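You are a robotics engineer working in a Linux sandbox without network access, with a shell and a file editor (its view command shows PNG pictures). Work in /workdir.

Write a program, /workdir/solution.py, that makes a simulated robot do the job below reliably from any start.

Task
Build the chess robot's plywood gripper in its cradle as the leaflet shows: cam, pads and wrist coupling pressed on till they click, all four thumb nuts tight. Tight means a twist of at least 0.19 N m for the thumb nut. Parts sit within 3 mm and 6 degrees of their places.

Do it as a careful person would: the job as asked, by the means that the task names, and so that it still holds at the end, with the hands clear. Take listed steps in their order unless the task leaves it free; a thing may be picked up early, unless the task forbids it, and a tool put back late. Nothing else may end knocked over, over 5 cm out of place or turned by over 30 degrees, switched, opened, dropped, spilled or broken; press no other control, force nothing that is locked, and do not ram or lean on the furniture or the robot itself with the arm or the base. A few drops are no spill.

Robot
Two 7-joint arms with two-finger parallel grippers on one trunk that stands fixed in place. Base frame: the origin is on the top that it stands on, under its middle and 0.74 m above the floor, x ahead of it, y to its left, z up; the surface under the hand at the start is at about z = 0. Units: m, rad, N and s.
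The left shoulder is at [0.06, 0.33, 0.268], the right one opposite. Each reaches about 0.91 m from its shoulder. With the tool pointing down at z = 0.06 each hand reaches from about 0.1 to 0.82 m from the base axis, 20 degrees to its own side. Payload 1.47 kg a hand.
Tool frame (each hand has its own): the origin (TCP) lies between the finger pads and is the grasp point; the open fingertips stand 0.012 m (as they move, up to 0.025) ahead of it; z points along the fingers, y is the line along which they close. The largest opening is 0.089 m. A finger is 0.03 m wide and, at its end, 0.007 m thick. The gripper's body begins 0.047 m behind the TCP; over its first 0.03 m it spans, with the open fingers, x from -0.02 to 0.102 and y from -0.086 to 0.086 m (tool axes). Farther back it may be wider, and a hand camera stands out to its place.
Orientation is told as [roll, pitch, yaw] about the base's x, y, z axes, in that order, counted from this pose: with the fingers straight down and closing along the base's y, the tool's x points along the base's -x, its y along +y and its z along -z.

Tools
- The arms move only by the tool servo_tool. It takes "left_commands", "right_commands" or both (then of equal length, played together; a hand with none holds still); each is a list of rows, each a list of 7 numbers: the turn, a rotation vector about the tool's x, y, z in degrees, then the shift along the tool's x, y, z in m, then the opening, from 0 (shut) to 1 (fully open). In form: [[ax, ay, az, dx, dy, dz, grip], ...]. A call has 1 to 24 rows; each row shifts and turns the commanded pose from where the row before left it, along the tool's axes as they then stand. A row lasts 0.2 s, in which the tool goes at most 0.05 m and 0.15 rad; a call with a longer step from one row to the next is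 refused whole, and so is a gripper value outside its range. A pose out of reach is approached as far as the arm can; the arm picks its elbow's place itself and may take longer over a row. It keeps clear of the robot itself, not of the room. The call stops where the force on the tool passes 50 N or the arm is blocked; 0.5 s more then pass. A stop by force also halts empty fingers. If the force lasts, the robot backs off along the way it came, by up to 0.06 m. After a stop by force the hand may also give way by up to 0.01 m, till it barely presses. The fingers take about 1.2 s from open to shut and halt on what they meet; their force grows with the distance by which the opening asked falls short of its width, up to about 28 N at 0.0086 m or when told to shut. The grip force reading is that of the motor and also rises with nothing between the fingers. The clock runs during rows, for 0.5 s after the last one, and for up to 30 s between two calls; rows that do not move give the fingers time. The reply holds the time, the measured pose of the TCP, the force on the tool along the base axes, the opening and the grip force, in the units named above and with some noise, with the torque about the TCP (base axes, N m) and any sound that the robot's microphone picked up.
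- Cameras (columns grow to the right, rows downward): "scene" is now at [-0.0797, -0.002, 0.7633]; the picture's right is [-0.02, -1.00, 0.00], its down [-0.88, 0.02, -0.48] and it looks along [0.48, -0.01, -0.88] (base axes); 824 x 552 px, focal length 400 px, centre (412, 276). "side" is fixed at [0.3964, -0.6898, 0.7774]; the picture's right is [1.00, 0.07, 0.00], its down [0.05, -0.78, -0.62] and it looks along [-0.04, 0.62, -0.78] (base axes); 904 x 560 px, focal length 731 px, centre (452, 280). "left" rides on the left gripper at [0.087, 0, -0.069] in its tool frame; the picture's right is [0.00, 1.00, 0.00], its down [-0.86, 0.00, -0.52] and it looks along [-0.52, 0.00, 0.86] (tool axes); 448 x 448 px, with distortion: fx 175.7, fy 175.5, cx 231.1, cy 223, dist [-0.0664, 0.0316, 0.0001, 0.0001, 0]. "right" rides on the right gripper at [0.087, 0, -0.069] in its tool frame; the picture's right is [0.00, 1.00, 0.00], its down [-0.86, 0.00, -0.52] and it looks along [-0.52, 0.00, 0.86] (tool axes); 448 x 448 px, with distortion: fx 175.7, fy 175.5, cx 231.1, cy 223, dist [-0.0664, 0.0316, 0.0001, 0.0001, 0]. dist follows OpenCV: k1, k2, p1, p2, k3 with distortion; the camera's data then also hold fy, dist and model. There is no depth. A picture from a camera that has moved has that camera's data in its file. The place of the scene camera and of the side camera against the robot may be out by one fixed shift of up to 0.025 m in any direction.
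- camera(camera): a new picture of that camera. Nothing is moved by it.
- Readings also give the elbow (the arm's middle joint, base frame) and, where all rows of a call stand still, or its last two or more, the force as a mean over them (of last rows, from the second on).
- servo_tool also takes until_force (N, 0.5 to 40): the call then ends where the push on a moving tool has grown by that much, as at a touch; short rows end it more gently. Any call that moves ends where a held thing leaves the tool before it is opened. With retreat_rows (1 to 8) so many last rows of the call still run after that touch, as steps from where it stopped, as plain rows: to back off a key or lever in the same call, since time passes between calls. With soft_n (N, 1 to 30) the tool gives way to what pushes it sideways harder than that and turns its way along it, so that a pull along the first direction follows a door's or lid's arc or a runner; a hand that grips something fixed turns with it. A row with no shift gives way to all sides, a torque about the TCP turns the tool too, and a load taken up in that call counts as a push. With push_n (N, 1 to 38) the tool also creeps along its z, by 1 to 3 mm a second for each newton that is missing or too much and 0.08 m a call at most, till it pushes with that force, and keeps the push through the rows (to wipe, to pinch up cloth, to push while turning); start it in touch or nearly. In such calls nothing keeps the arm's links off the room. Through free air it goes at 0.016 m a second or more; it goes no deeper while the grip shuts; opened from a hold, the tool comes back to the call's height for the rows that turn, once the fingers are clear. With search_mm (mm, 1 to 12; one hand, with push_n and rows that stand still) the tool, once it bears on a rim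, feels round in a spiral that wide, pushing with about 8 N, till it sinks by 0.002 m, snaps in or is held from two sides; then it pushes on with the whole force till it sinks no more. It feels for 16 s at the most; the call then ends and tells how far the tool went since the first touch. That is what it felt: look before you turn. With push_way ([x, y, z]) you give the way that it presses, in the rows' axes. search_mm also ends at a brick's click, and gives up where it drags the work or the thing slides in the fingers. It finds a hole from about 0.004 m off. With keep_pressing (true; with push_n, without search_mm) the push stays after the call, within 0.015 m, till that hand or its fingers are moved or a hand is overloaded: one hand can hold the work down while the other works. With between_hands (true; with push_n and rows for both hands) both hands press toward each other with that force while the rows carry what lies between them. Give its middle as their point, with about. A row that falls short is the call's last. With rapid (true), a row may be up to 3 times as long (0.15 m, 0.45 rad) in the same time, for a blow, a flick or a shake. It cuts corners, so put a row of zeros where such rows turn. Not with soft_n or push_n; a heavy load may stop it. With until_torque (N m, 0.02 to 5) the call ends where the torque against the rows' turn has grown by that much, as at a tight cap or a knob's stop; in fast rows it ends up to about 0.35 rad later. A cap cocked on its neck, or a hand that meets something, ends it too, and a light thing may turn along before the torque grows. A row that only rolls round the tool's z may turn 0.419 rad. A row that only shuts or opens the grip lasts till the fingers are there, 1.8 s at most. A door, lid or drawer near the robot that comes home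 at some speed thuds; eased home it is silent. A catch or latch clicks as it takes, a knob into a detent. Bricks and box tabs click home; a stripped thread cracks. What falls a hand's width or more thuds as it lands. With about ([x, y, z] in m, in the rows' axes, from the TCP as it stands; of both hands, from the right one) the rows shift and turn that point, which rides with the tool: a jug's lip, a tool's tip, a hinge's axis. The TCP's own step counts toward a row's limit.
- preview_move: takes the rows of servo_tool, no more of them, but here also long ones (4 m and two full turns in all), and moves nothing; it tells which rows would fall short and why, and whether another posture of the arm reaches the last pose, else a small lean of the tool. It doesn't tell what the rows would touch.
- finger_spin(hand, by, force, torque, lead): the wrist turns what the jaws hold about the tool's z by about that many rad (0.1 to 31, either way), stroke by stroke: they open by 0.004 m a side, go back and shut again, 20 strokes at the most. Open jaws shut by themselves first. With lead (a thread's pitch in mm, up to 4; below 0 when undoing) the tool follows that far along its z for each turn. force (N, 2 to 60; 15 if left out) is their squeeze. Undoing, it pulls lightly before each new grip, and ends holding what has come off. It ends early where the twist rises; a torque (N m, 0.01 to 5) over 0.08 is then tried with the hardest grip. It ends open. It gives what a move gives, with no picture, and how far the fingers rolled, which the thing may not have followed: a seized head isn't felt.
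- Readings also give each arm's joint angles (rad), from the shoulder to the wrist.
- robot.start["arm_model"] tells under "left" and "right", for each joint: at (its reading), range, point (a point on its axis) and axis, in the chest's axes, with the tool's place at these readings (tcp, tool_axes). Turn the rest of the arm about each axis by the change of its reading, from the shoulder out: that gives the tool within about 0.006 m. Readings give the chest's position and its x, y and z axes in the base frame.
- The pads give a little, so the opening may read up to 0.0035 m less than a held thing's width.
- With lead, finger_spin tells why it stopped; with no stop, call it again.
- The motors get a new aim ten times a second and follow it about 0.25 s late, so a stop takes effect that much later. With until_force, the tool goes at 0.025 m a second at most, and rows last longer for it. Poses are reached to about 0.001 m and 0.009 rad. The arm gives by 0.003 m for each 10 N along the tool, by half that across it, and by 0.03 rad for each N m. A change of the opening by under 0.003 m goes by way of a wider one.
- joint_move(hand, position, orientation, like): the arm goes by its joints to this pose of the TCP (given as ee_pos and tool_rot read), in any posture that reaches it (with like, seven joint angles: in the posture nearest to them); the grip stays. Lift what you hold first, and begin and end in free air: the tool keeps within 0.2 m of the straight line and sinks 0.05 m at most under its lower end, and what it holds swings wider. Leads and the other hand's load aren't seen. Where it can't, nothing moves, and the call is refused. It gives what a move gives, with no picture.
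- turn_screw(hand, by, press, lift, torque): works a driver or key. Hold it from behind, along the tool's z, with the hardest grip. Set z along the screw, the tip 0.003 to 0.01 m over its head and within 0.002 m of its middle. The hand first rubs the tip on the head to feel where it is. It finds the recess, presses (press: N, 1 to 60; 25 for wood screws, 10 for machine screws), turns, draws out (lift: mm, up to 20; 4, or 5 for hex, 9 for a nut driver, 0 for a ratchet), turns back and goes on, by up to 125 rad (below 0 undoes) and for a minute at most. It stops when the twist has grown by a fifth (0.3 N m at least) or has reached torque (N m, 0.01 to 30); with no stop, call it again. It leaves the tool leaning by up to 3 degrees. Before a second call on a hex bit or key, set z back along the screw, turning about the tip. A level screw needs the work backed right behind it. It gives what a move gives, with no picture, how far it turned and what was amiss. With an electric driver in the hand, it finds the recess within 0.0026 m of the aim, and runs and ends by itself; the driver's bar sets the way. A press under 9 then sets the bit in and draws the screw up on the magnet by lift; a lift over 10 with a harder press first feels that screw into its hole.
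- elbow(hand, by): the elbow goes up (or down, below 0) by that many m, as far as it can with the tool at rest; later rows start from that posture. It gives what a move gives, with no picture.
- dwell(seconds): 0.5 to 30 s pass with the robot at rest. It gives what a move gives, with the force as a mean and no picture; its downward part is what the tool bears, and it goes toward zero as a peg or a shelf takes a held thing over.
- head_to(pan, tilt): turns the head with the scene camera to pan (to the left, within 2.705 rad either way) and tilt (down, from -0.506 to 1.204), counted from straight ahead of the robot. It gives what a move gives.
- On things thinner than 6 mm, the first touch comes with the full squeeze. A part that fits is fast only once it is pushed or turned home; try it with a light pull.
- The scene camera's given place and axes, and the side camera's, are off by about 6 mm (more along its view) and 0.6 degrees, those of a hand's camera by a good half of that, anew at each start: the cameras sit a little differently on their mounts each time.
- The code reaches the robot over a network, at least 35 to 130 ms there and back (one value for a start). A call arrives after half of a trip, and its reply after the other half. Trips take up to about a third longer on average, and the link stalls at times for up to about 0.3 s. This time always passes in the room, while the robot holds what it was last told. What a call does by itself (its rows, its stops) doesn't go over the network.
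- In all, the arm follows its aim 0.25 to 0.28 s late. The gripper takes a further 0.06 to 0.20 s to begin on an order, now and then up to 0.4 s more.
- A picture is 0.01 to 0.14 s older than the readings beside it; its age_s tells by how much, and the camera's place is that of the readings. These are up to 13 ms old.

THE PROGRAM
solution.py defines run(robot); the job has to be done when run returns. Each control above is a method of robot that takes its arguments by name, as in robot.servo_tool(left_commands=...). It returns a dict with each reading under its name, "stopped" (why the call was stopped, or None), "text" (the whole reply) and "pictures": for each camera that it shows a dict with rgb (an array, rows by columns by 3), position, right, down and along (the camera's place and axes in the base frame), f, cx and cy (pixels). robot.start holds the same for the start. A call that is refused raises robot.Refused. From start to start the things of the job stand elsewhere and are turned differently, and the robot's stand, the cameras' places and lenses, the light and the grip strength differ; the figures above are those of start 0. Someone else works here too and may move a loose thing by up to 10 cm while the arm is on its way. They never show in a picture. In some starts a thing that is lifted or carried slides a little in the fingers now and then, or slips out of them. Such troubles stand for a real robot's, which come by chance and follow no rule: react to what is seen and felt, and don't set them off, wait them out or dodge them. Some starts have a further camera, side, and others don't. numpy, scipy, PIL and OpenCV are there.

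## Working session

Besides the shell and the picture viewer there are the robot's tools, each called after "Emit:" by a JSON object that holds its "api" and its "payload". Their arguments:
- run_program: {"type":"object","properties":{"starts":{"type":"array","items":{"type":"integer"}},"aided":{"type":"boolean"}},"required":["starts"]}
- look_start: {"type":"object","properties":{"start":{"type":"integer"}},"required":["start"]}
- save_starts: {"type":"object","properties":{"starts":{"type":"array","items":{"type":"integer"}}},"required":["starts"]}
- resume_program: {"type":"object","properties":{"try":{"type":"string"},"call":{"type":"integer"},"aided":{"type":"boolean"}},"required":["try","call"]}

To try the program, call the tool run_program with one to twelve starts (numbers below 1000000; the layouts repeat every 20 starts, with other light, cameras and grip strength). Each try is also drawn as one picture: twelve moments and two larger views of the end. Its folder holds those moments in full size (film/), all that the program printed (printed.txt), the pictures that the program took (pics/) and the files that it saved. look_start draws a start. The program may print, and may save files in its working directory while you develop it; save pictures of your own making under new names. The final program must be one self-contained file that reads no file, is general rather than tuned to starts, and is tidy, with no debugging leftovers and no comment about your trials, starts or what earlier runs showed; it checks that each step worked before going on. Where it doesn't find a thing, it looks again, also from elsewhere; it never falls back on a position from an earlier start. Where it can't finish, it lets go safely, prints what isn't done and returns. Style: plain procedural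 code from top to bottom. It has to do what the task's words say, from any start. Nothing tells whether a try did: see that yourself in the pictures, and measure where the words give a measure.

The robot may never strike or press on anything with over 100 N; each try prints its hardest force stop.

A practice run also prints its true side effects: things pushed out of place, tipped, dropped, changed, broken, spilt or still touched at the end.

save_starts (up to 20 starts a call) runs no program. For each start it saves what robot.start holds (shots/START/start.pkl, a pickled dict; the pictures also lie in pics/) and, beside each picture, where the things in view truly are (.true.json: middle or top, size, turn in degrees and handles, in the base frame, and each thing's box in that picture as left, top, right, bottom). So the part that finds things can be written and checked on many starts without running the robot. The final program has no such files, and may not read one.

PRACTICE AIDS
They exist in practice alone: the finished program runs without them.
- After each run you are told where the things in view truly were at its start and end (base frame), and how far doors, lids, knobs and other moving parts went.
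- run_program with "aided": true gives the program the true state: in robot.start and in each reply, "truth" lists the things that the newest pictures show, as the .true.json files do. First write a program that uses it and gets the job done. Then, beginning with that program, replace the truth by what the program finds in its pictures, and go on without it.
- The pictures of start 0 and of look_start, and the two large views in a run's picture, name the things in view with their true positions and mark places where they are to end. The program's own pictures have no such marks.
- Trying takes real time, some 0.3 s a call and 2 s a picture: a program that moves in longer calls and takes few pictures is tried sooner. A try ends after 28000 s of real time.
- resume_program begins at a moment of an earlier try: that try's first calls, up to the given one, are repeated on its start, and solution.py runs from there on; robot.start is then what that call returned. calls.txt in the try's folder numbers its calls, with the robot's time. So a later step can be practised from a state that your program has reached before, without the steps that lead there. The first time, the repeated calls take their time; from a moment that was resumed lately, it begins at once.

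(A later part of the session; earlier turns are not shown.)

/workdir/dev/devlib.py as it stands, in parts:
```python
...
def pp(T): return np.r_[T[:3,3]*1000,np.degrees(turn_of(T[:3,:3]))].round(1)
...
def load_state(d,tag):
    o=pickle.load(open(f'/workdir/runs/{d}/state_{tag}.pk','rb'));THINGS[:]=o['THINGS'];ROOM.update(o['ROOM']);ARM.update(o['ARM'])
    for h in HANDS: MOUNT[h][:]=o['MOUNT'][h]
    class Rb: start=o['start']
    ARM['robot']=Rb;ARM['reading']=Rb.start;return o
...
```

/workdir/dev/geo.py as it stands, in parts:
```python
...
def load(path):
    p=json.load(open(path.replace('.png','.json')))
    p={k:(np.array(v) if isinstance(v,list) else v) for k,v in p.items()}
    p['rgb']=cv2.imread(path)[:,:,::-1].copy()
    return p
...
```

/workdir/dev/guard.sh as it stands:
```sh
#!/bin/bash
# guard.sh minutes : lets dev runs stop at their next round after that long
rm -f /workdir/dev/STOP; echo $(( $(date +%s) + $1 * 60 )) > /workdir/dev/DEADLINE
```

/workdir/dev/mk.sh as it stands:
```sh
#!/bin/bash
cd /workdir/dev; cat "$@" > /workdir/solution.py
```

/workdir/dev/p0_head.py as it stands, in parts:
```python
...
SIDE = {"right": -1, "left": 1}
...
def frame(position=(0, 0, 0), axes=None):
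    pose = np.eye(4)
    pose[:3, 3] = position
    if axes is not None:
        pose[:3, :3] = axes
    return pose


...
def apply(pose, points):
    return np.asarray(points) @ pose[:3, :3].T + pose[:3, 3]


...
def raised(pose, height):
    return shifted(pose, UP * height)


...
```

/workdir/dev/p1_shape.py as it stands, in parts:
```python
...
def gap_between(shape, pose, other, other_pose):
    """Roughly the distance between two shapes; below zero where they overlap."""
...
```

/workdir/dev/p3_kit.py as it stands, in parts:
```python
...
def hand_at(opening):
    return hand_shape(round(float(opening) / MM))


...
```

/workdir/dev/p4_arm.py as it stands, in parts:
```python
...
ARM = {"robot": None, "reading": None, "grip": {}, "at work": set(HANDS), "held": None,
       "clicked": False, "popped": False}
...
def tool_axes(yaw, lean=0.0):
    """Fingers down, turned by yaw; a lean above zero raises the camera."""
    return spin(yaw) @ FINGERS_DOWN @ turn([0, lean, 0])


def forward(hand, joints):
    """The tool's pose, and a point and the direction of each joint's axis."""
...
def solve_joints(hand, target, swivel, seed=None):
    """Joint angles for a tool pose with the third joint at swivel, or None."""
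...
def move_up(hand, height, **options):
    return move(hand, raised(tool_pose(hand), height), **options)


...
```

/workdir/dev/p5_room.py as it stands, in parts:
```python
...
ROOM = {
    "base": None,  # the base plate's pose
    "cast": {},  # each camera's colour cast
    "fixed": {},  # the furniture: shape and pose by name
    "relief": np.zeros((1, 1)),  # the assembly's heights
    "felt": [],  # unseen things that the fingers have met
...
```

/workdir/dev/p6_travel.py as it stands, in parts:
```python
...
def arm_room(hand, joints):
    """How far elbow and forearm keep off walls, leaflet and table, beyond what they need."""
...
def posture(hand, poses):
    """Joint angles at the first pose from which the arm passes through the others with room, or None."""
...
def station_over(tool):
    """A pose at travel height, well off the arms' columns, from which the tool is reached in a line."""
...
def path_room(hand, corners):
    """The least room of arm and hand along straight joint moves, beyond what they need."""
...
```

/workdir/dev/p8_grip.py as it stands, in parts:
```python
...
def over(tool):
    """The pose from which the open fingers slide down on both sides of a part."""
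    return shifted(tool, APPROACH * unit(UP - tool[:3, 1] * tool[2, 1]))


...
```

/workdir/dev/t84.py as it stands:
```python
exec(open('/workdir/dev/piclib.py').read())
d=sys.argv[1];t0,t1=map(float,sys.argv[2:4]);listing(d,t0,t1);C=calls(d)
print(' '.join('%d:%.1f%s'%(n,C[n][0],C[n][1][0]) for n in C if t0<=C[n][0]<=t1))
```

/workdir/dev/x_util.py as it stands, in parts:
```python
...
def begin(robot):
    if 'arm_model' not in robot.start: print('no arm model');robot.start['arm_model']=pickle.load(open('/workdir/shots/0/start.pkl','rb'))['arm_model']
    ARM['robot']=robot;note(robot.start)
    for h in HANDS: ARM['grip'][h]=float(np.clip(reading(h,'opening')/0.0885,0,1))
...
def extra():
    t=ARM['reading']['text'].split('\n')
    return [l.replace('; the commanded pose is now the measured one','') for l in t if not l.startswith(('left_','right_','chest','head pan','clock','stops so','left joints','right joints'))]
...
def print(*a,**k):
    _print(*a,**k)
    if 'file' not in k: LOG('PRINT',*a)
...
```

Emit:
{"api": "run_program", "payload": {"starts": [206,207,208], "aided": true}}

```text
start 206: the program ran to its end; ended at 614 s after 390 calls; force stops 0; side effects: none; picture: runs/037_start206/film.png
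truly, at the start (base frame, m): servo motor middle [0.484, 0.34, 0.017], turned -169.0 degrees; pivot bush middle [0.253, 0.13, 0.033], turned -136.0 degrees; plywood finger middle [0.264, 0.19, 0.026], turned -98.0 degrees; collar middle [0.54, 0.311, 0.005], turned -174.0 degrees; pivot bush middle [0.277, 0.275, 0.033], turned 66.0 degrees; plywood finger middle [0.555, 0.224, 0.021], turned 120.0 degrees; collar middle [0.237, 0.257, 0.019], turned 46.0 degrees; spacer middle [0.545, -0.379, 0.025], turned 76.0 degrees; spacer middle [0.314, -0.193, 0.039], turned 103.0 degrees; spacer middle [0.186, -0.013, 0.025], turned 127.0 degrees; spacer middle [0.275, -0.16, 0.039], turned 166.0 degrees; cover plate middle [0.439, -0.249, 0.026], turned -90.0 degrees; oval cam middle [0.385, 0.206, 0.02], turned -132.0 degrees; grip pad middle [0.171, -0.07, 0.007], turned 104.0 degrees; grip pad middle [0.284, -0.023, 0.021], turned 66.0 degrees; thumb nut middle [0.498, -0.363, 0.021], turned -138.0 degrees
truly, at the end (base frame, m): servo motor middle [0.452, -0.074, 0.04], turned -91.0 degrees; pivot bush middle [0.253, 0.129, 0.033], turned -136.0 degrees; plywood finger middle [0.264, 0.189, 0.026], turned -97.0 degrees; collar middle [0.54, 0.311, 0.005], turned -174.0 degrees; pivot bush middle [0.276, 0.274, 0.033], turned 66.0 degrees; plywood finger middle [0.555, 0.224, 0.021], turned 120.0 degrees; collar middle [0.237, 0.256, 0.019], turned 46.0 degrees; spacer middle [0.545, -0.379, 0.025], turned 76.0 degrees; spacer middle [0.314, -0.194, 0.039], turned 103.0 degrees; spacer middle [0.186, -0.013, 0.025], turned 127.0 degrees; spacer middle [0.275, -0.161, 0.039], turned 166.0 degrees; cover plate middle [0.439, -0.25, 0.026], turned -90.0 degrees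; oval cam middle [0.442, -0.074, 0.056], turned -91.0 degrees; grip pad middle [0.171, -0.07, 0.007], turned 104.0 degrees; grip pad middle [0.372, 0.107, 0.021], turned -79.0 degrees; thumb nut middle [0.498, -0.364, 0.021], turned -138.0 degrees
The servo is on.
The cam is on, with a click.
The gripper is built.

start 207: the program ran to its end; ended at 558 s after 361 calls; force stops 0; side effects: none; picture: runs/037_start207/film.png
truly, at the start (base frame, m): servo motor middle [0.542, 0.232, 0.017], turned 19.0 degrees; pivot bush middle [0.291, 0.349, 0.033], turned -74.0 degrees; plywood finger middle [0.407, 0.183, 0.026], turned -101.0 degrees; collar middle [0.469, 0.324, 0.019], turned -109.0 degrees; pivot bush middle [0.446, 0.254, 0.033], turned -69.0 degrees; plywood finger middle [0.386, 0.1, 0.026], turned -90.0 degrees; collar middle [0.472, 0.398, 0.005], turned 39.0 degrees; spacer middle [0.376, -0.419, 0.025], turned 28.0 degrees; spacer middle [0.187, -0.126, 0.025], turned -99.0 degrees; spacer middle [0.171, -0.233, 0.025], turned 36.0 degrees; spacer middle [0.282, -0.043, 0.039], turned -166.0 degrees; cover plate middle [0.445, -0.224, 0.026], turned -170.0 degrees; oval cam middle [0.222, 0.295, 0.02], turned 125.0 degrees; grip pad middle [0.19, 0.231, 0.007], turned 113.0 degrees; grip pad middle [0.34, -0.095, 0.021], turned -93.0 degrees; thumb nut middle [0.333, -0.175, 0.021], turned 71.0 degrees
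truly, at the end (base frame, m): servo motor middle [0.45, -0.024, 0.04], turned -91.0 degrees; pivot bush middle [0.291, 0.349, 0.033], turned -74.0 degrees; plywood finger middle [0.407, 0.183, 0.026], turned -101.0 degrees; collar middle [0.469, 0.324, 0.019], turned -109.0 degrees; pivot bush middle [0.446, 0.254, 0.033], turned -69.0 degrees; plywood finger middle [0.386, 0.1, 0.026], turned -90.0 degrees; collar middle [0.472, 0.398, 0.005], turned 39.0 degrees; spacer middle [0.376, -0.419, 0.025], turned 28.0 degrees; spacer middle [0.187, -0.126, 0.025], turned -99.0 degrees; spacer middle [0.171, -0.233, 0.025], turned 36.0 degrees; spacer middle [0.282, -0.043, 0.039], turned -166.0 degrees; cover plate middle [0.445, -0.224, 0.026], turned -170.0 degrees; oval cam middle [0.44, -0.023, 0.055], turned -93.0 degrees; grip pad middle [0.19, 0.231, 0.007], turned 113.0 degrees; grip pad middle [0.333, 0.253, 0.021], turned 13.0 degrees; thumb nut middle [0.333, -0.175, 0.021], turned 72.0 degrees
The servo is on.
The cam is on, with a click.
The gripper is built.

start 208: the program ran to its end; ended at 309 s after 205 calls; force stops 0; side effects: none; picture: runs/037_start208/film.png
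truly, at the start (base frame, m): servo motor middle [0.505, 0.397, 0.017], turned -57.0 degrees; pivot bush middle [0.359, 0.407, 0.019], turned 155.0 degrees; plywood finger middle [0.263, 0.207, 0.026], turned -61.0 degrees; collar middle [0.46, 0.119, 0.019], turned -18.0 degrees; pivot bush middle [0.422, 0.345, 0.033], turned 42.0 degrees; plywood finger middle [0.165, -0.1, 0.012], turned -5.0 degrees; collar middle [0.235, 0.327, 0.019], turned 134.0 degrees; spacer middle [0.233, -0.041, 0.039], turned -25.0 degrees; spacer middle [0.397, -0.359, 0.039], turned -150.0 degrees; spacer middle [0.26, -0.35, 0.039], turned 82.0 degrees; spacer middle [0.312, -0.106, 0.039], turned -103.0 degrees; cover plate middle [0.439, -0.199, 0.026], turned -90.0 degrees; oval cam middle [0.343, 0.09, 0.02], turned 153.0 degrees; grip pad middle [0.517, 0.264, 0.021], turned -137.0 degrees; grip pad middle [0.21, 0.097, 0.008], turned -70.0 degrees; thumb nut middle [0.315, -0.157, 0.021], turned 59.0 degrees
truly, at the end (base frame, m): servo motor middle [0.451, -0.024, 0.04], turned -90.0 degrees; pivot bush middle [0.359, 0.407, 0.019], turned 155.0 degrees; plywood finger middle [0.263, 0.207, 0.026], turned -61.0 degrees; collar middle [0.46, 0.119, 0.019], turned -18.0 degrees; pivot bush middle [0.422, 0.345, 0.033], turned 42.0 degrees; plywood finger middle [0.165, -0.1, 0.012], turned -5.0 degrees; collar middle [0.235, 0.327, 0.019], turned 134.0 degrees; spacer middle [0.233, -0.041, 0.039], turned -25.0 degrees; spacer middle [0.397, -0.359, 0.039], turned -150.0 degrees; spacer middle [0.26, -0.35, 0.039], turned 82.0 degrees; spacer middle [0.312, -0.106, 0.039], turned -103.0 degrees; cover plate middle [0.439, -0.199, 0.026], turned -90.0 degrees; oval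 cam middle [0.441, -0.024, 0.056], turned 89.0 degrees; grip pad middle [0.517, 0.264, 0.021], turned -137.0 degrees; grip pad middle [0.21, 0.097, 0.008], turned -70.0 degrees; thumb nut middle [0.315, -0.157, 0.021], turned 59.0 degrees
The servo is on.
The cam is on, with a click.
The gripper is built.
```

```bash
cd /workdir/dev; for s in 206 207 208; do echo == $s; grep -E " X |refit cam|closed|touched|pressed|searched" ../runs/037_start$s/log.txt | tail -19 | sed -e 's/  */ /g' -e "s/'servo motor'/S/" -e "s/'oval cam'/C/" | cut -c1-175; done; grep -E "STOP|trouble|REFUSED|LIKE" ../runs/037_start206/log.txt | cut -c1-400; echo; grep -E "nut|plan|trouble|met|PICKED|RESETTLED" ../runs/037_start207/log.txt | grep -v " found " | cut -c1-300 | head -20
```

```text
== 206
 590.7 98 touched [-0.9 -0.1 7. 0. 0.1 -0.2]
 593.4 98 searched [-0.7 -1. 0. 0.4 -0.2 -0.1]
 594.6 98 pressed [-0.9 -1.1 -0.1 0.5 -0.2 -0. ]
 594.6 98 refit cam [ 0.1 0. -0. 0. 0. 0. ] 0.6 0.62 [66]
 594.6 98 refit cam [-1.4 0.2 -1.5 0. 1.5 -0. ] 0.62 0.63 [66]
 594.6 98 X clicked [(S, -90.0, [451.0, -74.0, 40.0]), (C, -90.0, [441.0, -74.0, 55.0])] [-0.5 -0.2 0.2 0.5 -0.1 -0. ]
 596.4 98 X roll 3 [-0.06 0.06 0.42] 0.0278 [(S, -92.0, [451.0, -74.0, 40.0]), (C, -92.0, [441.0, -74.0, 55.0])]
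 597.6 98 X roll 3 [-0.11 0.13 0.71] 0.0281 [(S, -92.0, [451.0, -75.0, 40.0]), (C, -93.0, [441.0, -74.0, 55.0])]
 598.8 98 X roll 3 [-0.15 0.13 0.71] 0.029 [(S, -92.0, [451.0, -74.0, 40.0]), (C, -93.0, [441.0, -74.0, 55.0])]
 600.0 98 X roll -3 [-0.13 0.06 0.2 ] 0.0283 [(S, -92.0, [451.0, -74.0, 40.0]), (C, -92.0, [441.0, -74.0, 55.0])]
 601.2 98 X roll -3 [-0.07 0.06 -0.01] 0.0281 [(S, -91.0, [452.0, -74.0, 40.0]), (C, -91.0, [441.0, -74.0, 56.0])]
 602.5 98 X roll -3 [-0.07 0.05 -0.16] 0.0274 [(S, -90.0, [452.0, -74.0, 40.0]), (C, -90.0, [442.0, -74.0, 56.0])]
 603.7 98 X roll -3 [-0.04 0.05 -0.33] 0.0274 [(S, -88.0, [452.0, -74.0, 40.0]), (C, -88.0, [442.0, -74.0, 56.0])]
 604.9 98 X roll -3 [-0.04 0.05 -0.34] 0.0274 [(S, -88.0, [452.0, -74.0, 40.0]), (C, -88.0, [442.0, -74.0, 56.0])]
 606.1 98 X roll -3 [ 0.03 0.03 -0.27] 0.0282 [(S, -88.0, [452.0, -74.0, 40.0]), (C, -88.0, [442.0, -74.0, 56.0])]
 607.3 98 X roll 3 [0.01 0.01 0.03] 0.0282 [(S, -90.0, [452.0, -74.0, 40.0]), (C, -91.0, [442.0, -74.0, 56.0])]
 608.5 98 X roll 3 [-0.1 0.03 0.2 ] 0.0282 [(S, -91.0, [452.0, -74.0, 40.0]), (C, -92.0, [442.0, -74.0, 56.0])]
 609.7 98 X roll 3 [-0.05 -0.02 0.15] 0.0275 [(S, -91.0, [452.0, -74.0, 40.0]), (C, -92.0, [442.0, -74.0, 56.0])]
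 612.4 98 refit cam [-0.6 -0.2 0. 0. -0. -0.1] 0.57 0.71 [67]
== 207
 536.1 87 touched [-0.3 -0.4 6.4 0.2 0. 0. ]
 538.1 87 searched [-0. 0.2 0.1 0.2 0.3 0. ]
 539.3 87 pressed [-0.7 -0.4 0.1 0.2 0.3 0. ]
 539.3 87 refit cam [ 0. -0.1 -0. 0. -0. -0.3] 0.64 0.65 [64]
 539.3 88 refit cam [-0.2 -0. -0.2 -0.1 0.3 -0. ] 0.65 0.67 [64]
 539.3 88 X clicked [(S, -90.0, [451.0, -23.0, 40.0]), (C, -90.0, [441.0, -23.0, 55.0])] [ 0.2 -1.8 0. 0.3 0.4 -0.4]
 541.1 88 X roll 3 [-0.19 0.05 0.2 ] 0.028 [(S, -91.0, [451.0, -23.0, 40.0]), (C, -92.0, [441.0, -23.0, 55.0])]
 542.3 88 X roll 3 [-0.15 0.06 0.17] 0.028 [(S, -91.0, [451.0, -23.0, 40.0]), (C, -92.0, [441.0, -23.0, 55.0])]
 543.5 88 X roll 3 [-0.09 0.05 0.14] 0.0275 [(S, -91.0, [451.0, -23.0, 40.0]), (C, -92.0, [441.0, -23.0, 55.0])]
 544.6 88 X roll -3 [-0.12 0. -0.15] 0.0275 [(S, -89.0, [451.0, -23.0, 40.0]), (C, -90.0, [441.0, -23.0, 56.0])]
 545.8 88 X roll -3 [-0.1 -0.02 -0.32] 0.028 [(S, -88.0, [451.0, -23.0, 40.0]), (C, -89.0, [441.0, -23.0, 56.0])]
 547.0 88 X roll -3 [-0.1 0. -0.33] 0.028 [(S, -88.0, [451.0, -23.0, 40.0]), (C, -89.0, [441.0, -23.0, 56.0])]
 548.2 88 X roll -3 [-0.09 0.01 -0.2 ] 0.028 [(S, -88.0, [451.0, -23.0, 40.0]), (C, -89.0, [441.0, -23.0, 56.0])]
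 549.4 88 X roll -3 [-0.07 0.03 -0.18] 0.028 [(S, -88.0, [451.0, -23.0, 40.0]), (C, -89.0, [441.0, -23.0, 56.0])]
 550.5 88 X roll -3 [-0.03 0.05 -0.22] 0.0276 [(S, -88.0, [451.0, -23.0, 40.0]), (C, -89.0, [441.0, -23.0, 56.0])]
 551.7 88 X roll 3 [-0.07 0.03 0.01] 0.0276 [(S, -91.0, [451.0, -23.0, 40.0]), (C, -91.0, [441.0, -23.0, 56.0])]
 552.9 88 X roll 3 [-0.07 0.04 0.37] 0.0276 [(S, -92.0, [451.0, -23.0, 40.0]), (C, -92.0, [441.0, -23.0, 56.0])]
 554.0 88 X roll 3 [-0.11 0.06 0.32] 0.0278 [(S, -92.0, [450.0, -24.0, 40.0]), (C, -92.0, [440.0, -23.0, 56.0])]
 556.6 88 refit cam [ 0.4 -1. -0. 0. 0. -0.1] 0.31 0.67 [65]
== 208
 282.4 59 refit cam [ 0.6 -0.4 0.7 0.1 0.1 -0.5] 0.46 0.61 [41]
 287.9 59 touched [-0.5 0.5 0.4 -0. -0.1 0.3]
 289.1 59 pressed [-0.5 0.7 0.2 -0.2 -0.1 0.3]
 289.1 59 refit cam [ 0. -0. 0. 0. -0. 0.1] 0.54 0.54 [42]
 289.1 59 refit cam [ 0.3 0. 0.3 0.4 0.1 -0.1] 0.54 0.55 [42]
 289.1 59 X clicked [(S, -90.0, [452.0, -25.0, 40.0]), (C, 89.0, [442.0, -25.0, 55.0])] [-1.3 0.8 0.1 -0.2 -0. 0.4]
 291.1 59 X roll 3 [0.12 0.08 0.37] 0.0276 [(S, -91.0, [452.0, -24.0, 40.0]), (C, 88.0, [442.0, -24.0, 55.0])]
 292.4 59 X roll 3 [0.08 0.1 0.41] 0.0276 [(S, -92.0, [452.0, -25.0, 40.0]), (C, 88.0, [442.0, -24.0, 55.0])]
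 293.6 59 X roll 3 [0.09 0.06 0.33] 0.0283 [(S, -92.0, [452.0, -25.0, 40.0]), (C, 88.0, [442.0, -25.0, 55.0])]
 294.9 59 X roll -3 [ 0.06 0.04 -0.07] 0.0283 [(S, -90.0, [452.0, -25.0, 40.0]), (C, 90.0, [442.0, -25.0, 56.0])]
 296.1 59 X roll -3 [ 0.09 0.01 -0.21] 0.0283 [(S, -89.0, [452.0, -25.0, 40.0]), (C, 91.0, [442.0, -25.0, 56.0])]
 297.4 59 X roll -3 [ 0.1 0.1 -0.17] 0.0276 [(S, -89.0, [452.0, -24.0, 40.0]), (C, 91.0, [442.0, -25.0, 55.0])]
 298.6 59 X roll -3 [ 0.14 0.07 -0.57] 0.0276 [(S, -88.0, [452.0, -24.0, 40.0]), (C, 92.0, [442.0, -25.0, 55.0])]
 299.9 59 X roll -3 [ 0.16 0.08 -0.77] 0.0278 [(S, -87.0, [451.0, -24.0, 40.0]), (C, 93.0, [441.0, -24.0, 55.0])]
 301.1 60 X roll -3 [ 0.12 0.02 -0.73] 0.0286 [(S, -87.0, [451.0, -24.0, 40.0]), (C, 93.0, [441.0, -24.0, 55.0])]
 302.3 60 X roll 3 [ 0.15 0.11 -0.21] 0.0285 [(S, -88.0, [451.0, -24.0, 40.0]), (C, 92.0, [441.0, -24.0, 56.0])]
 303.6 60 X roll 3 [ 0.07 0.05 -0.06] 0.0279 [(S, -89.0, [451.0, -24.0, 40.0]), (C, 90.0, [441.0, -24.0, 56.0])]
 304.8 60 X roll 3 [0.13 0.1 0.14] 0.0279 [(S, -91.0, [451.0, -24.0, 40.0]), (C, 89.0, [441.0, -24.0, 56.0])]
 307.3 60 refit cam [-0.5 -0.4 0. 0. -0. -0. ] 0.5 0.73 [43]
 590.7   98 STOP stopped in row 3 (right hand): it sank and bears again, or is held from two sides; the commanded pose is now the measured one [('left', [-0.148, -0.901, 0.0, 1.405, 0.003, 1.496, 0.0], [-0.1329, 0.3005, 0.4921], [0.3, 0.6, 0.6], [0.2147, 0.3528, 0.7949])]

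 174.5   50 nut [ 205.8 -318.     0.    -0.    -0.    -0.1] [('thumb nut', [333.0, -175.0, 21.0], 71.0, 0)]
 174.5   52 plan ('left', array([ 205.8, -318. ,   27.8,  180. ,   -0.2,    0. ]), 0.007) 0
 214.4   53 refit nut [-1.7  0.3  0.  -0.  -0.   0. ] 0.1 0.15 [37]
 214.4   53 trouble the nut is not where it was seen [] []
 237.0   56 look round nut [ 0.2041 -0.3177  0.02  ] [38, 39, 40]
 237.0   59 plan None 0
 237.0   64 resettle nut right part [ 206.9 -375.9    0.    -0.    -0.    -0.1] z [-0.  0.  1.] to [-0.  0.  1.] tool [ 208.6 -375.9   29.7 -176.     0.2   37.4] in tool [ 10.5  -0.   27.8 176.1  -0.  -37.4] place [ 293.3 -226.4   43.8 -143.2   82.6   30.4] drop 0.00011694700450613982 0.016
 264.6   65 refit nut [-0.4  0.3 -0.  -0.  -0.  -0.4] 0.63 0.69 [41]
 281.7   65 RESETTLED
 320.9   67 look round nut [ 0.2933 -0.2238  0.0206] [42, 43, 44, 45, 46]
```

```bash
cd /workdir/dev; for s in 206 208; do echo == $s; awk '/ fit cam/{on=1} on' ../runs/037_start$s/log.txt | grep -v "X roll" | sed -e 's/  */ /g' | cut -c1-170 | head -16; done; OMP_NUM_THREADS=1 python t84.py 036_start206 330 480 2>/dev/null | cut -c1-900; ls ../runs/036_start206/film
```

```text
== 206
 553.1 97 fit cam right part [384.9 205.5 14. 0. 0. 138.3] tool [ 384.9 205.5 40.7 -78.5 -162. 0. ] seat tool [440.9 -74.5 76.2 15.7 179.3 0. ] 0.016
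 575.1 98 refit cam [-0.3 0.7 0. 0. 0. 0.2] 0.52 0.76 [64]
 580.6 98 closed 0.0278 0.028 [-0.6 -0.4 0. 0.4 0. 0.3]
 586.8 98 refit cam [-0. 0. 0. 0. 0. -0.7] 0.72 0.71 [65]
 586.8 98 refit cam [-0.1 -0. 0. -0.1 0.9 0.1] 0.71 0.73 [65]
 586.8 98 refit servo [ 0.1 0.4 0. -0. 0. -0.1] 0.37 0.59 [65]
 588.5 98 centred [-0.2 -0.4 10.7 0. 0.1 -0.2]
 590.7 98 touched [-0.9 -0.1 7. 0. 0.1 -0.2]
 590.7 98 STOP stopped in row 3 (right hand): it sank and bears again, or is held from two sides; the commanded pose is now the measured one [('left', [-0.148, -0.901, 0.
 593.4 98 ! ['the right tool went since the first touch: [-0.0005, 0.0002, -0.0065]', 'heard: snap', 'stopped in row 3 (right hand): it sank and bears again, or is held f
 593.4 98 searched [-0.7 -1. 0. 0.4 -0.2 -0.1]
 594.6 98 pressed [-0.9 -1.1 -0.1 0.5 -0.2 -0. ]
 594.6 98 refit cam [ 0.1 0. -0. 0. 0. 0. ] 0.6 0.62 [66]
 594.6 98 refit cam [-1.4 0.2 -1.5 0. 1.5 -0. ] 0.62 0.63 [66]
 594.6 98 X clicked [('servo motor', -90.0, [451.0, -74.0, 40.0]), ('oval cam', -90.0, [441.0, -74.0, 55.0])] [-0.5 -0.2 0.2 0.5 -0.1 -0. ]
 612.4 98 refit cam [-0.6 -0.2 0. 0. -0. -0.1] 0.57 0.71 [67]
== 208
 263.9 59 fit cam left part [ 342.2 91. 14. -0. -0. -116.4] tool [ 342.2 91. 40.7 107.8 -144.1 0. ] seat tool [440. -22.8 76.2 -15.7 179.3 0. ] 0.016
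 270.4 59 refit cam [ 0. -0.2 0. -0. 0. -0. ] 0.75 0.78 [40]
 276.3 59 closed 0.0276 0.028 [ 0.6 0.1 -0.1 -0.1 0. -0.1]
 282.4 59 refit cam [-0.6 -1.2 0. -0. 0. 1.6] 0.25 0.46 [41]
 282.4 59 refit cam [ 0.6 -0.4 0.7 0.1 0.1 -0.5] 0.46 0.61 [41]
 282.4 59 refit servo [ 0. 0.1 0. -0. 0. -0. ] 0.62 0.63 [41]
 283.9 59 centred [-0.1 0.2 11.2 -0. -0.1 0.1]
 287.9 59 ! ['heard: snap', "stopped in row 3 (left hand): the force on the tool changed by as much as was asked; the commanded pose now lies on the row's line, as far al
 287.9 59 touched [-0.5 0.5 0.4 -0. -0.1 0.3]
 289.1 59 pressed [-0.5 0.7 0.2 -0.2 -0.1 0.3]
 289.1 59 refit cam [ 0. -0. 0. 0. -0. 0.1] 0.54 0.54 [42]
 289.1 59 refit cam [ 0.3 0. 0.3 0.4 0.1 -0.1] 0.54 0.55 [42]
 289.1 59 X clicked [('servo motor', -90.0, [452.0, -25.0, 40.0]), ('oval cam', 89.0, [442.0, -25.0, 55.0])] [-1.3 0.8 0.1 -0.2 -0. 0.4]
 307.3 60 refit cam [-0.5 -0.4 0. 0. -0. -0. ] 0.5 0.73 [43]
 307.3 60 truth [('oval cam', [441.0, -24.0, 56.0], 89.0, 0)] 
 307.3 60 PRINT The cam is on, with a click.
260 call 225 332.2 left [437.9  92.3 126.2] yaw -145 lean 12
264 call 229 337.3 left [424.3  96.4 125.1] yaw -70 lean 12
271 call 235 355.0 left [484.4 334.5  76.7] yaw -79 lean 32
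299 call 261 396.4 left [298.4 104.2 134.5] yaw 0 lean 12
303 call 265 402.1 left [307.5  92.7 135.3] yaw 75 lean 12
307 call 269 406.9 left [249.7 146.3 152.8] yaw 145 lean 0
313 call 274 413.3 left [321.4 108.  134.5] yaw -145 lean 12
317 call 278 418.6 left [305.8 114.5 135.6] yaw -70 lean 12
322 call 283 432.0 left [305.4  94.   98.6] yaw 55 lean 0
331 call 291 445.4 left [441.6 -74.2  70.5] yaw 0 lean 0
337 call 297 452.6 left [442.7 -76.4 108.3] yaw 0 lean 0
353 call 312 476.5 right [384.8 206.3  85.6] yaw -42 lean 0
223:330.4j 224:331.8s 225:332.2c 226:333.3s 227:335.5j 228:336.9s 229:337.3c 230:347.7s 231:349.3s 232:351.0j 233:352.7j 234:354.6s 235:355.0c 236:357.5s 237:358.9s 238:360.3s 239:361.1s 240:362.4s 241:365.3j 242:366.2s 243:367.2s 244:368.1s 245:369.1s 246:370.1s 247:372.0s 248:373.1s 249:375.3j 250:378.3j 251:381.3j 252:383.1s 253:386.2s 254:387.4s 255:388.4s 256:389.5s 257:391.3s 258:392.9s 259:394.6j 260:396.0s 261:396.4c 262:397.4s 263:400.2j 264:401.8s 265:402.1c 266:403.3s 267:405.3j 268:406.6s 269:406.9c 270:407.9s 271:410.5j 272:411.9s 273:412.9s 274:413.3c 275:414.4s 276:416.7j 277:418.2s 278:418.6c 279:423.0s 280:424.6s 281:429.8j 282:431.6s 283:432.0c 284:434.5s 285:435.9s 286:437.3s 287:438.3s 288:439.7s 289:442.2j 290:445.0s 291:445.4c 292:446.6j 293:448.6s 294:449.8s 295:451.1s 296:452.2s 297:452.6c 298:453.7s 299:455.7s 300:458.2j 301:459.7j 302:461.0j 303:462.4j 304:463.7
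00_0s.png
01_48s.png
02_124s.png
03_224s.png
04_349s.png
05_669s.png
06_825s.png
07_1127s.png
08_1404s.png
09_1730s.png
10_2379s.png
11_2586s.png
```

```bash
cd /workdir/dev; grep -E "resettle|====|set down|closed" ../runs/037_start206/log.txt | head -14 | sed -e 's/  */ /g' | cut -c1-330; cat ../runs/036_start206/pics/271_left.json | head -c 900; sed -n 238,252p ../runs/036_start206/calls.txt
```

```text
 188.4 53 ==== step 1 servo round 1 calls 152
 188.4 56 resettle pad left part [283.9 -23.4 14. 0. -0. 0.1] z [-0. -0. 1.] to [-0. -0. 1.] tool [ 283.9 -23.4 40. -173.9 46.4 -0. ] in tool [ 0. 0. 26. 173.9 -46.6 -0. ] place [370.9 105.5 40.1 -0. 180. 0. ] drop 0.00013999960339000506 0.016
 231.9 57 closed 0.018 0.018000000000000002 [ 0.4 -5.4 0.8 0.3 -0.1 -0.7]
 243.4 57 set down [-0.4 1.3 0.6 0.3 0.2 0. ] []
 245.4 57 ==== step 1 servo round 2 calls 168
 272.9 60 ==== step 1 servo round 3 calls 190
 272.9 70 resettle nut left part [ 488.9 -162.3 14. 0. -0. -0. ] z [-0. -0. 1.] to [-0. -0. 1.] tool [ 488.9 -162.3 40.8 -109.6 142.8 -0. ] in tool [ -0. -0. 26.8 -109.6 142.8 -0. ] place [430.9 125.5 40.8 -90. 155.9 -0. ] drop 0.0 0.016
 300.9 71 closed 0.026 0.026000000000000002 [ 0. -0.5 -0.1 -0.4 -0. 0. ]
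 312.7 71 set down [ 0.7 1.5 -0. 0. -0.1 0.2] ["stopped in row 12 (left hand): the force on the tool changed by as much as was asked; the commanded pose now lies on the row's line, as far along as the tool got"]
 314.9 71 ==== step 1 servo round 4 calls 207
 361.9 75 ==== step 1 servo round 5 calls 237
 361.9 82 resettle servo right part [484.1 339.4 0. -0. -0. -79. ] z [0. 0. 1.] to [-0. -0. 1.] tool [ 484.7 336.1 29.8 -97.3 -118. -27.9] in tool [-12.9 -0. 27. 0. 148. 0. ] place [ 292.6 -291.6 44.2 75.4 -130.6 21.6] drop 0.0004946431982069005 0.016
 384.8 82 closed 0.0199 0.02 [ 0.1 -0.1 -0.7 -0. 0. -0.2]
 399.4 82 set down [ 0.4 -0.6 -0.2 -0.3 0. -0.1] ["stopped in row 10 (right hand): the force on the tool changed by as much as was asked; the commanded pose now lies on the row's line, as far along as the tool got"]
{"position": [0.4767, 0.3701, 0.1816], "right": [0.9817, 0.1904, 0.0074], "down": [0.1905, -0.9814, -0.0225], "along": [0.003, 0.0236, -0.9997], "f": 175.7, "cx": 231.1, "cy": 223.0, "fy": 175.5, "dist": [-0.0664, 0.0316, 0.0001, 0.0001, 0], "model": "radial", "age_s": 0.021}238 360.3 s servo_tool
239 361.1 s servo_tool
240 362.4 s servo_tool
241 365.3 s joint_move
242 366.2 s servo_tool
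243 367.2 s servo_tool
244 368.1 s servo_tool
245 369.1 s servo_tool
246 370.1 s servo_tool
247 372.0 s servo_tool
248 373.1 s servo_tool
249 375.3 s joint_move
250 378.3 s joint_move
251 381.3 s joint_move
252 383.1 s servo_tool
```

View /workdir/runs/036_start206/film/04_349s.png

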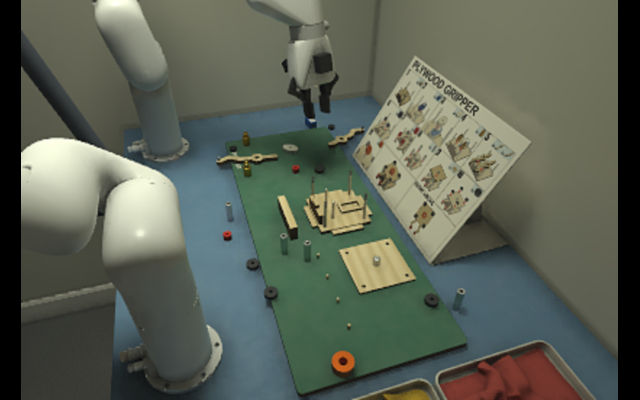

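```bash
cd /workdir/dev; cat > e14.py <<'E'
def run(robot):
    print(robot.start['text'])
    begin(robot)
    robot.camera(camera='scene')
    try: robot.camera(camera='side')
    except Exception as e: print(e)
    for k in range(2):
        move_up('left',0.08);print(ARM['reading']['text'][:1500] if k==0 else extra())
E
./guard.sh 25; ./mk.sh p[0-9]*.py x_util.py e14.py
```

```text
(no output)
```

Emit:
{"api": "resume_program", "payload": {"try": "036_start206", "call": 241, "aided": true}}

```text
start 206: the program crashed; ended at 371 s after 0 calls; force stops 0; side effects: gr servo is still touched; picture: runs/038_start206/film.png
truly, at the start (base frame, m): servo motor middle [0.484, 0.34, 0.017], turned -169.0 degrees; pivot bush middle [0.253, 0.13, 0.033], turned -136.0 degrees; plywood finger middle [0.264, 0.19, 0.026], turned -98.0 degrees; collar middle [0.54, 0.311, 0.005], turned -174.0 degrees; pivot bush middle [0.277, 0.275, 0.033], turned 66.0 degrees; plywood finger middle [0.555, 0.224, 0.021], turned 120.0 degrees; collar middle [0.237, 0.257, 0.019], turned 46.0 degrees; spacer middle [0.545, -0.379, 0.025], turned 76.0 degrees; spacer middle [0.314, -0.193, 0.039], turned 103.0 degrees; spacer middle [0.186, -0.013, 0.025], turned 127.0 degrees; spacer middle [0.275, -0.16, 0.039], turned 166.0 degrees; cover plate middle [0.439, -0.249, 0.026], turned -90.0 degrees; oval cam middle [0.385, 0.206, 0.02], turned -132.0 degrees; grip pad middle [0.171, -0.07, 0.007], turned 104.0 degrees; grip pad middle [0.284, -0.023, 0.021], turned 66.0 degrees; thumb nut middle [0.498, -0.363, 0.021], turned -138.0 degrees
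truly, at the end (base frame, m): servo motor middle [0.455, 0.292, 0.164], turned 165.0 degrees; pivot bush middle [0.253, 0.129, 0.033], turned -136.0 degrees; plywood finger middle [0.264, 0.189, 0.026], turned -98.0 degrees; collar middle [0.54, 0.311, 0.005], turned -174.0 degrees; pivot bush middle [0.277, 0.274, 0.033], turned 66.0 degrees; plywood finger middle [0.555, 0.224, 0.021], turned 120.0 degrees; collar middle [0.237, 0.256, 0.019], turned 46.0 degrees; spacer middle [0.545, -0.379, 0.025], turned 76.0 degrees; spacer middle [0.314, -0.194, 0.039], turned 103.0 degrees; spacer middle [0.186, -0.013, 0.025], turned 127.0 degrees; spacer middle [0.275, -0.161, 0.039], turned 166.0 degrees; cover plate middle [0.439, -0.25, 0.026], turned -90.0 degrees; oval cam middle [0.385, 0.205, 0.02], turned -132.0 degrees; grip pad middle [0.171, -0.07, 0.007], turned 104.0 degrees; grip pad middle [0.373, 0.107, 0.021], turned -79.0 degrees; thumb nut middle [0.498, -0.364, 0.021], turned -138.0 degrees
clock: 370.7
left_ee_pos: [0.4539, 0.2905, 0.178]
left_tool_rot: [0.036, 0.37, -1.813]
left_contact_force: [-0.2, -0.7, 0.7]
left_moment: [0.0, 0.0, -0.01]
left_opening: 0.02
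left_grip_force: 27.5
left_joint angles: [0.918, -0.239, -0.616, 2.423, -0.616, 1.0, 2.0]
left_elbow: [0.066, 0.3685, 0.5641]
right_ee_pos: [0.2169, -0.3296, 0.7949]
right_tool_rot: [-0.002, 1.138, 3.138]
right_contact_force: [0.6, -0.5, -0.1]
right_moment: [0.01, -0.03, 0.02]
right_opening: 0.0887
right_grip_force: 0.2
right_joint angles: [-0.002, -0.895, 0.002, 1.4, 0.0, 1.501, 0.002]
right_elbow: [-0.1356, -0.3302, 0.4889]
the left forearm leant on something, up to 59 N
chest position: [0.0, 0.0, 0.2681]
chest axes: [[1.0, 0.0, 0.0], [0.0, 1.0, 0.0], [0.0, 0.0, 1.0]]
hardest press of base, trunk or arm so far: 51 N
stops so far: 1
stopped (left hand): the arm was blocked (forearm on something outside); the commanded pose is now the measured one
Traceback (most recent call last):
  File "solution.py", line 2232, in run
    print(robot.start['text'])
    ~~~~~^^^^^^^^^^^^^^^^^^^^^
  File "solution.py", line 2174, in print
    if 'file' not in k: LOG('PRINT',*a)
                        ~~~^^^^^^^^^^^^
  File "solution.py", line 2169, in LOG
    def LOG(*a): print('%6.1f %4.0f'%(ARM['reading']['clock'],time.process_time()),*a,file=_LOGF)
                                      ~~~~~~~~~~~~~~^^^^^^^^^
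TypeError: 'NoneType' object is not subscriptable
```

```bash
cd /workdir/dev
cat > t88.py <<'E'
exec(open('/workdir/dev/devlib.py').read())
o=load_state('037_start206','005');print('base',pp(ROOM['base']))
q=np.array([0.918,-0.239,-0.616,2.423,-0.616,1.0,2.0]);T,P,A=forward('left',q);print(pp(T));print(P,A,sep='\n');print('room',arm_room('left',q))
print('bulges',P[3]+0.11*A[3],P[3]-0.11*A[3])
tool=frame([0.4844,0.3345,0.0767],tool_axes(np.radians(-79),np.radians(32)));st=station_over(tool)
j=posture('left',[st,tool,raised(tool,-0.047)]);print('pick posture',j,arm_room('left',j))
E
OMP_NUM_THREADS=1 python t88.py; ls ../runs/038_start206 ../runs/038_start206/film
```

```text
base [420.9 -74.5  14.    0.   -0.    0. ]
[ 453.6  290.6  177.8 -131.4 -102.3  -26.3]
[[0.06   0.33   0.2681]
 [0.06   0.33   0.2681]
 [0.0179 0.3851 0.5529]
 [0.0672 0.3704 0.5629]
 [0.3639 0.2523 0.4169]
 [0.3639 0.2523 0.4169]
 [0.4355 0.2394 0.3174]]
[[ 0.      0.     -1.    ]
 [ 0.7944  0.6074  0.    ]
 [ 0.1438 -0.188  -0.9716]
 [ 0.3074  0.9417 -0.1368]
 [-0.7275  0.3252  0.6041]
 [ 0.6053  0.7188  0.3419]
 [-0.1212 -0.3414  0.9321]]
room -0.06357182300259749
bulges [0.1011 0.474  0.5479] [0.0334 0.2669 0.578 ]
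pick posture [ 1.1271  0.0746 -0.9     2.1118 -0.4725  1.261   2.1945] 0.004978856615873675
../runs/038_start206:
calls.txt
film
film.png
log.txt
printed.txt
solution.py

../runs/038_start206/film:
00_0s.png
01_20s.png
02_43s.png
03_60s.png
04_86s.png
05_105s.png
06_132s.png
07_156s.png
08_217s.png
09_254s.png
10_316s.png
11_371s.png
```

View /workdir/runs/038_start206/film.png

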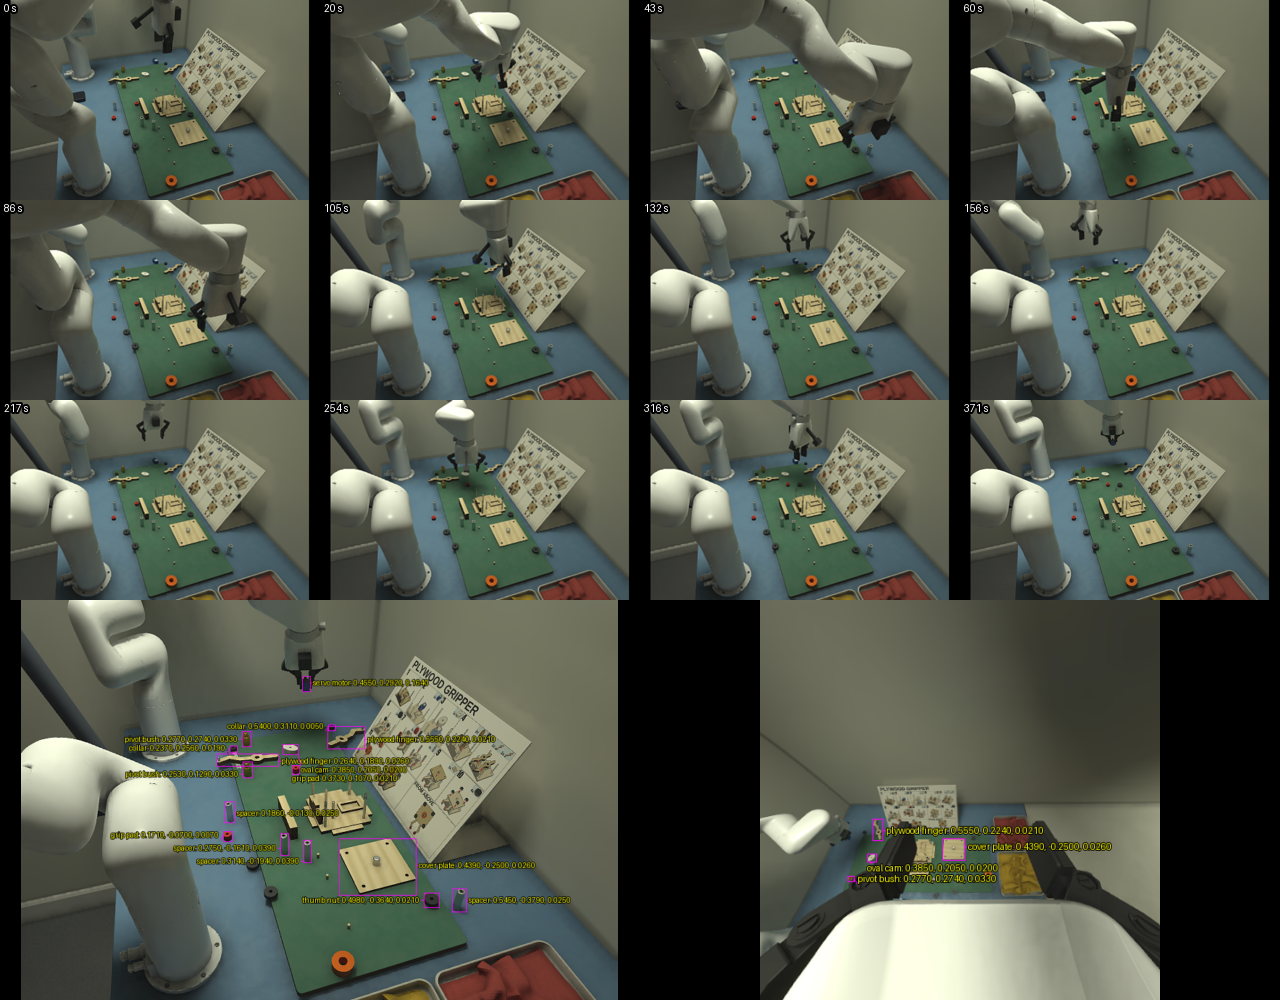

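```bash
cd /workdir/dev; grep -l "leant" ../runs/03*/log.txt; grep -h "leant" ../runs/03[2457]*/log.txt | cut -c1-220 | head; cat > t89.py <<'E'
exec(open('/workdir/dev/devlib.py').read())
# arm_room of all recorded postures, and drift of J3
for d in sorted(glob.glob('/workdir/runs/03[2457]_start*')):
    S=sorted(glob.glob(d+'/state_*.pk'))
    if not S: continue
    o=pickle.load(open(S[0],'rb'))
    if o['ROOM']['base'][1,3]>-0.06: continue
    load_state(os.path.basename(d),'001');R=[]
    for f in sorted(glob.glob(d+'/v*.pkl'))[2:]:
        r=pickle.load(open(f,'rb'));q=np.array(r['state']['left_joint angles'])
        if 'left' in r['pictures']: R.append((round(arm_room('left',q),3),round(q[2],2)))
    print(os.path.basename(d),pp(ROOM['base'])[:2],len(R),sorted(R)[:8])
E
OMP_NUM_THREADS=1 python t89.py
```

```text
../runs/032_start56/log.txt
   4.1    3   ! ['the left forearm leant on something, up to 59 N', 'hardest press of base, trunk or arm so far: 59 N', 'stopped (left hand): the arm was blocked (forearm on something outside)']
034_start66 [419.7 -74.3] 50 [(np.float64(0.002), np.float64(0.26)), (np.float64(0.004), np.float64(0.57)), (np.float64(0.008), np.float64(0.56)), (np.float64(0.009), np.float64(0.6)), (np.float64(0.01), np.float64(0.02)), (np.float64(0.01), np.float64(0.6)), (np.float64(0.01), np.float64(0.63)), (np.float64(0.01), np.float64(0.63))]
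034_start76 [420.  -74.5] 66 [(np.float64(0.001), np.float64(0.26)), (np.float64(0.001), np.float64(0.87)), (np.float64(0.004), np.float64(0.56)), (np.float64(0.009), np.float64(0.02)), (np.float64(0.009), np.float64(0.56)), (np.float64(0.009), np.float64(0.59)), (np.float64(0.009), np.float64(0.61)), (np.float64(0.014), np.float64(-0.54))]
037_start206 [420.9 -74.5] 33 [(np.float64(0.001), np.float64(0.26)), (np.float64(0.003), np.float64(0.57)), (np.float64(0.007), np.float64(0.55)), (np.float64(0.008), np.float64(0.59)), (np.float64(0.008), np.float64(0.61)), (np.float64(0.009), np.float64(0.02)), (np.float64(0.011), np.float64(0.62)), (np.float64(0.014), np.float64(0.34))]
```

```bash
cd /workdir/dev; cat > t90.py <<'E'
exec(open('/workdir/dev/devlib.py').read())
import time as T_
o=load_state('037_start206','005');ARM['held']=None
def rand_postures(hand,n,rng):
    out=[]
    while len(out)<n:
        p=apply(ROOM['base'],[rng.uniform(-0.26,0.14),SIDE[hand]*rng.uniform(-0.3,0.43),0.03])
        tool=frame(p,tool_axes(rng.uniform(-np.pi,np.pi),np.radians(rng.choice([0,0,0,12,-16,16,32,-32,48]))))
        if not all(gap_between(hand_at(0.04),x,*ROOM['fixed'][k])>0.003 for k in ('walls','leaflet','trunk') for x in (over(tool),station_over(tool))): continue
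        j=posture(hand,[station_over(tool),over(tool),tool])
        if j is not None: out.append(j)
    return out
if __name__=='__main__':
    rng=np.random.default_rng(0);P=rand_postures('left',300,rng);pickle.dump(P,open('/tmp/P.pk','wb'))
    print(np.unique([round(p[2],1) for p in P],return_counts=True))
    hand='left';middle = frame([0.34, SIDE[hand] * 0.16, 0.33], tool_axes(-SIDE[hand] * 2.5))
    for s in (-.9,-.6,-.3,0,.3,.6,.9): j=solve_joints(hand,middle,s);print(s,j,None if j is None else arm_room(hand,j))
    hub = max((solve_joints(hand, middle, swivel) for swivel in (0, 0.3, 0.6)), key=lambda joints: min(arm_room(hand, joints), 0))
    R=[];t=T_.time()
    for here,goal in zip(P,P[1:]):
        routes = [[goal], [np.r_[hub[:6], (here[6] + goal[6]) / 2], goal],[np.r_[hub[:6], here[6]], np.r_[hub[:6], goal[6]], goal]]
        r=path_room(hand,[here,goal])
        if r<0: r=max(path_room(hand,[here,*x]) for x in routes)
        R.append(r)
        if r<-0.02: print(round(r,3),here[:4],goal[:4])
    print(np.percentile(R,[0,1,2,5,10,50]),T_.time()-t)
E
OMP_NUM_THREADS=1 python t90.py
```

```text
(array([-0.9, -0.6, -0.3,  0. ,  0.3,  0.6,  0.9]), array([  4,   2,   7, 195,  14,  53,  25]))
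-0.9 None None
-0.6 [ 1.3919 -0.6661 -0.6     2.2116 -0.3571  1.5094  1.5628] -0.1336557065198029
-0.3 [ 0.9462 -0.5449 -0.3     2.2257 -0.1551  1.4423  1.3492] -0.10102691189075545
0 [ 0.5457 -0.5146  0.      2.2288 -0.      1.4273  1.1873] -0.06471171280521575
0.3 [ 0.1452 -0.5449  0.3     2.2256  0.155   1.4424  1.0254] -0.019953240550381432
0.6 [-0.3005 -0.6662  0.6     2.2115  0.3571  1.5096  0.8118] 0.05106072948089686
0.9 None None
-0.027 [ 1.3354 -0.2731  0.      2.4478] [ 0.0725 -1.1818  0.9     2.9475]
-0.043 [ 0.9888  0.1503 -0.9     1.993 ] [-1.0125 -1.4381  0.9     2.6458]
-0.021 [0.8389 0.7972 0.     0.9634] [ 0.399   0.3116 -0.3     1.7085]
-0.02 [0.9748 0.0783 0.     2.032 ] [ 2.7737 -0.8759 -0.9     2.6939]
[-0.043  -0.0204 -0.0163 -0.0095 -0.0029  0.0191] 18.536999940872192
```

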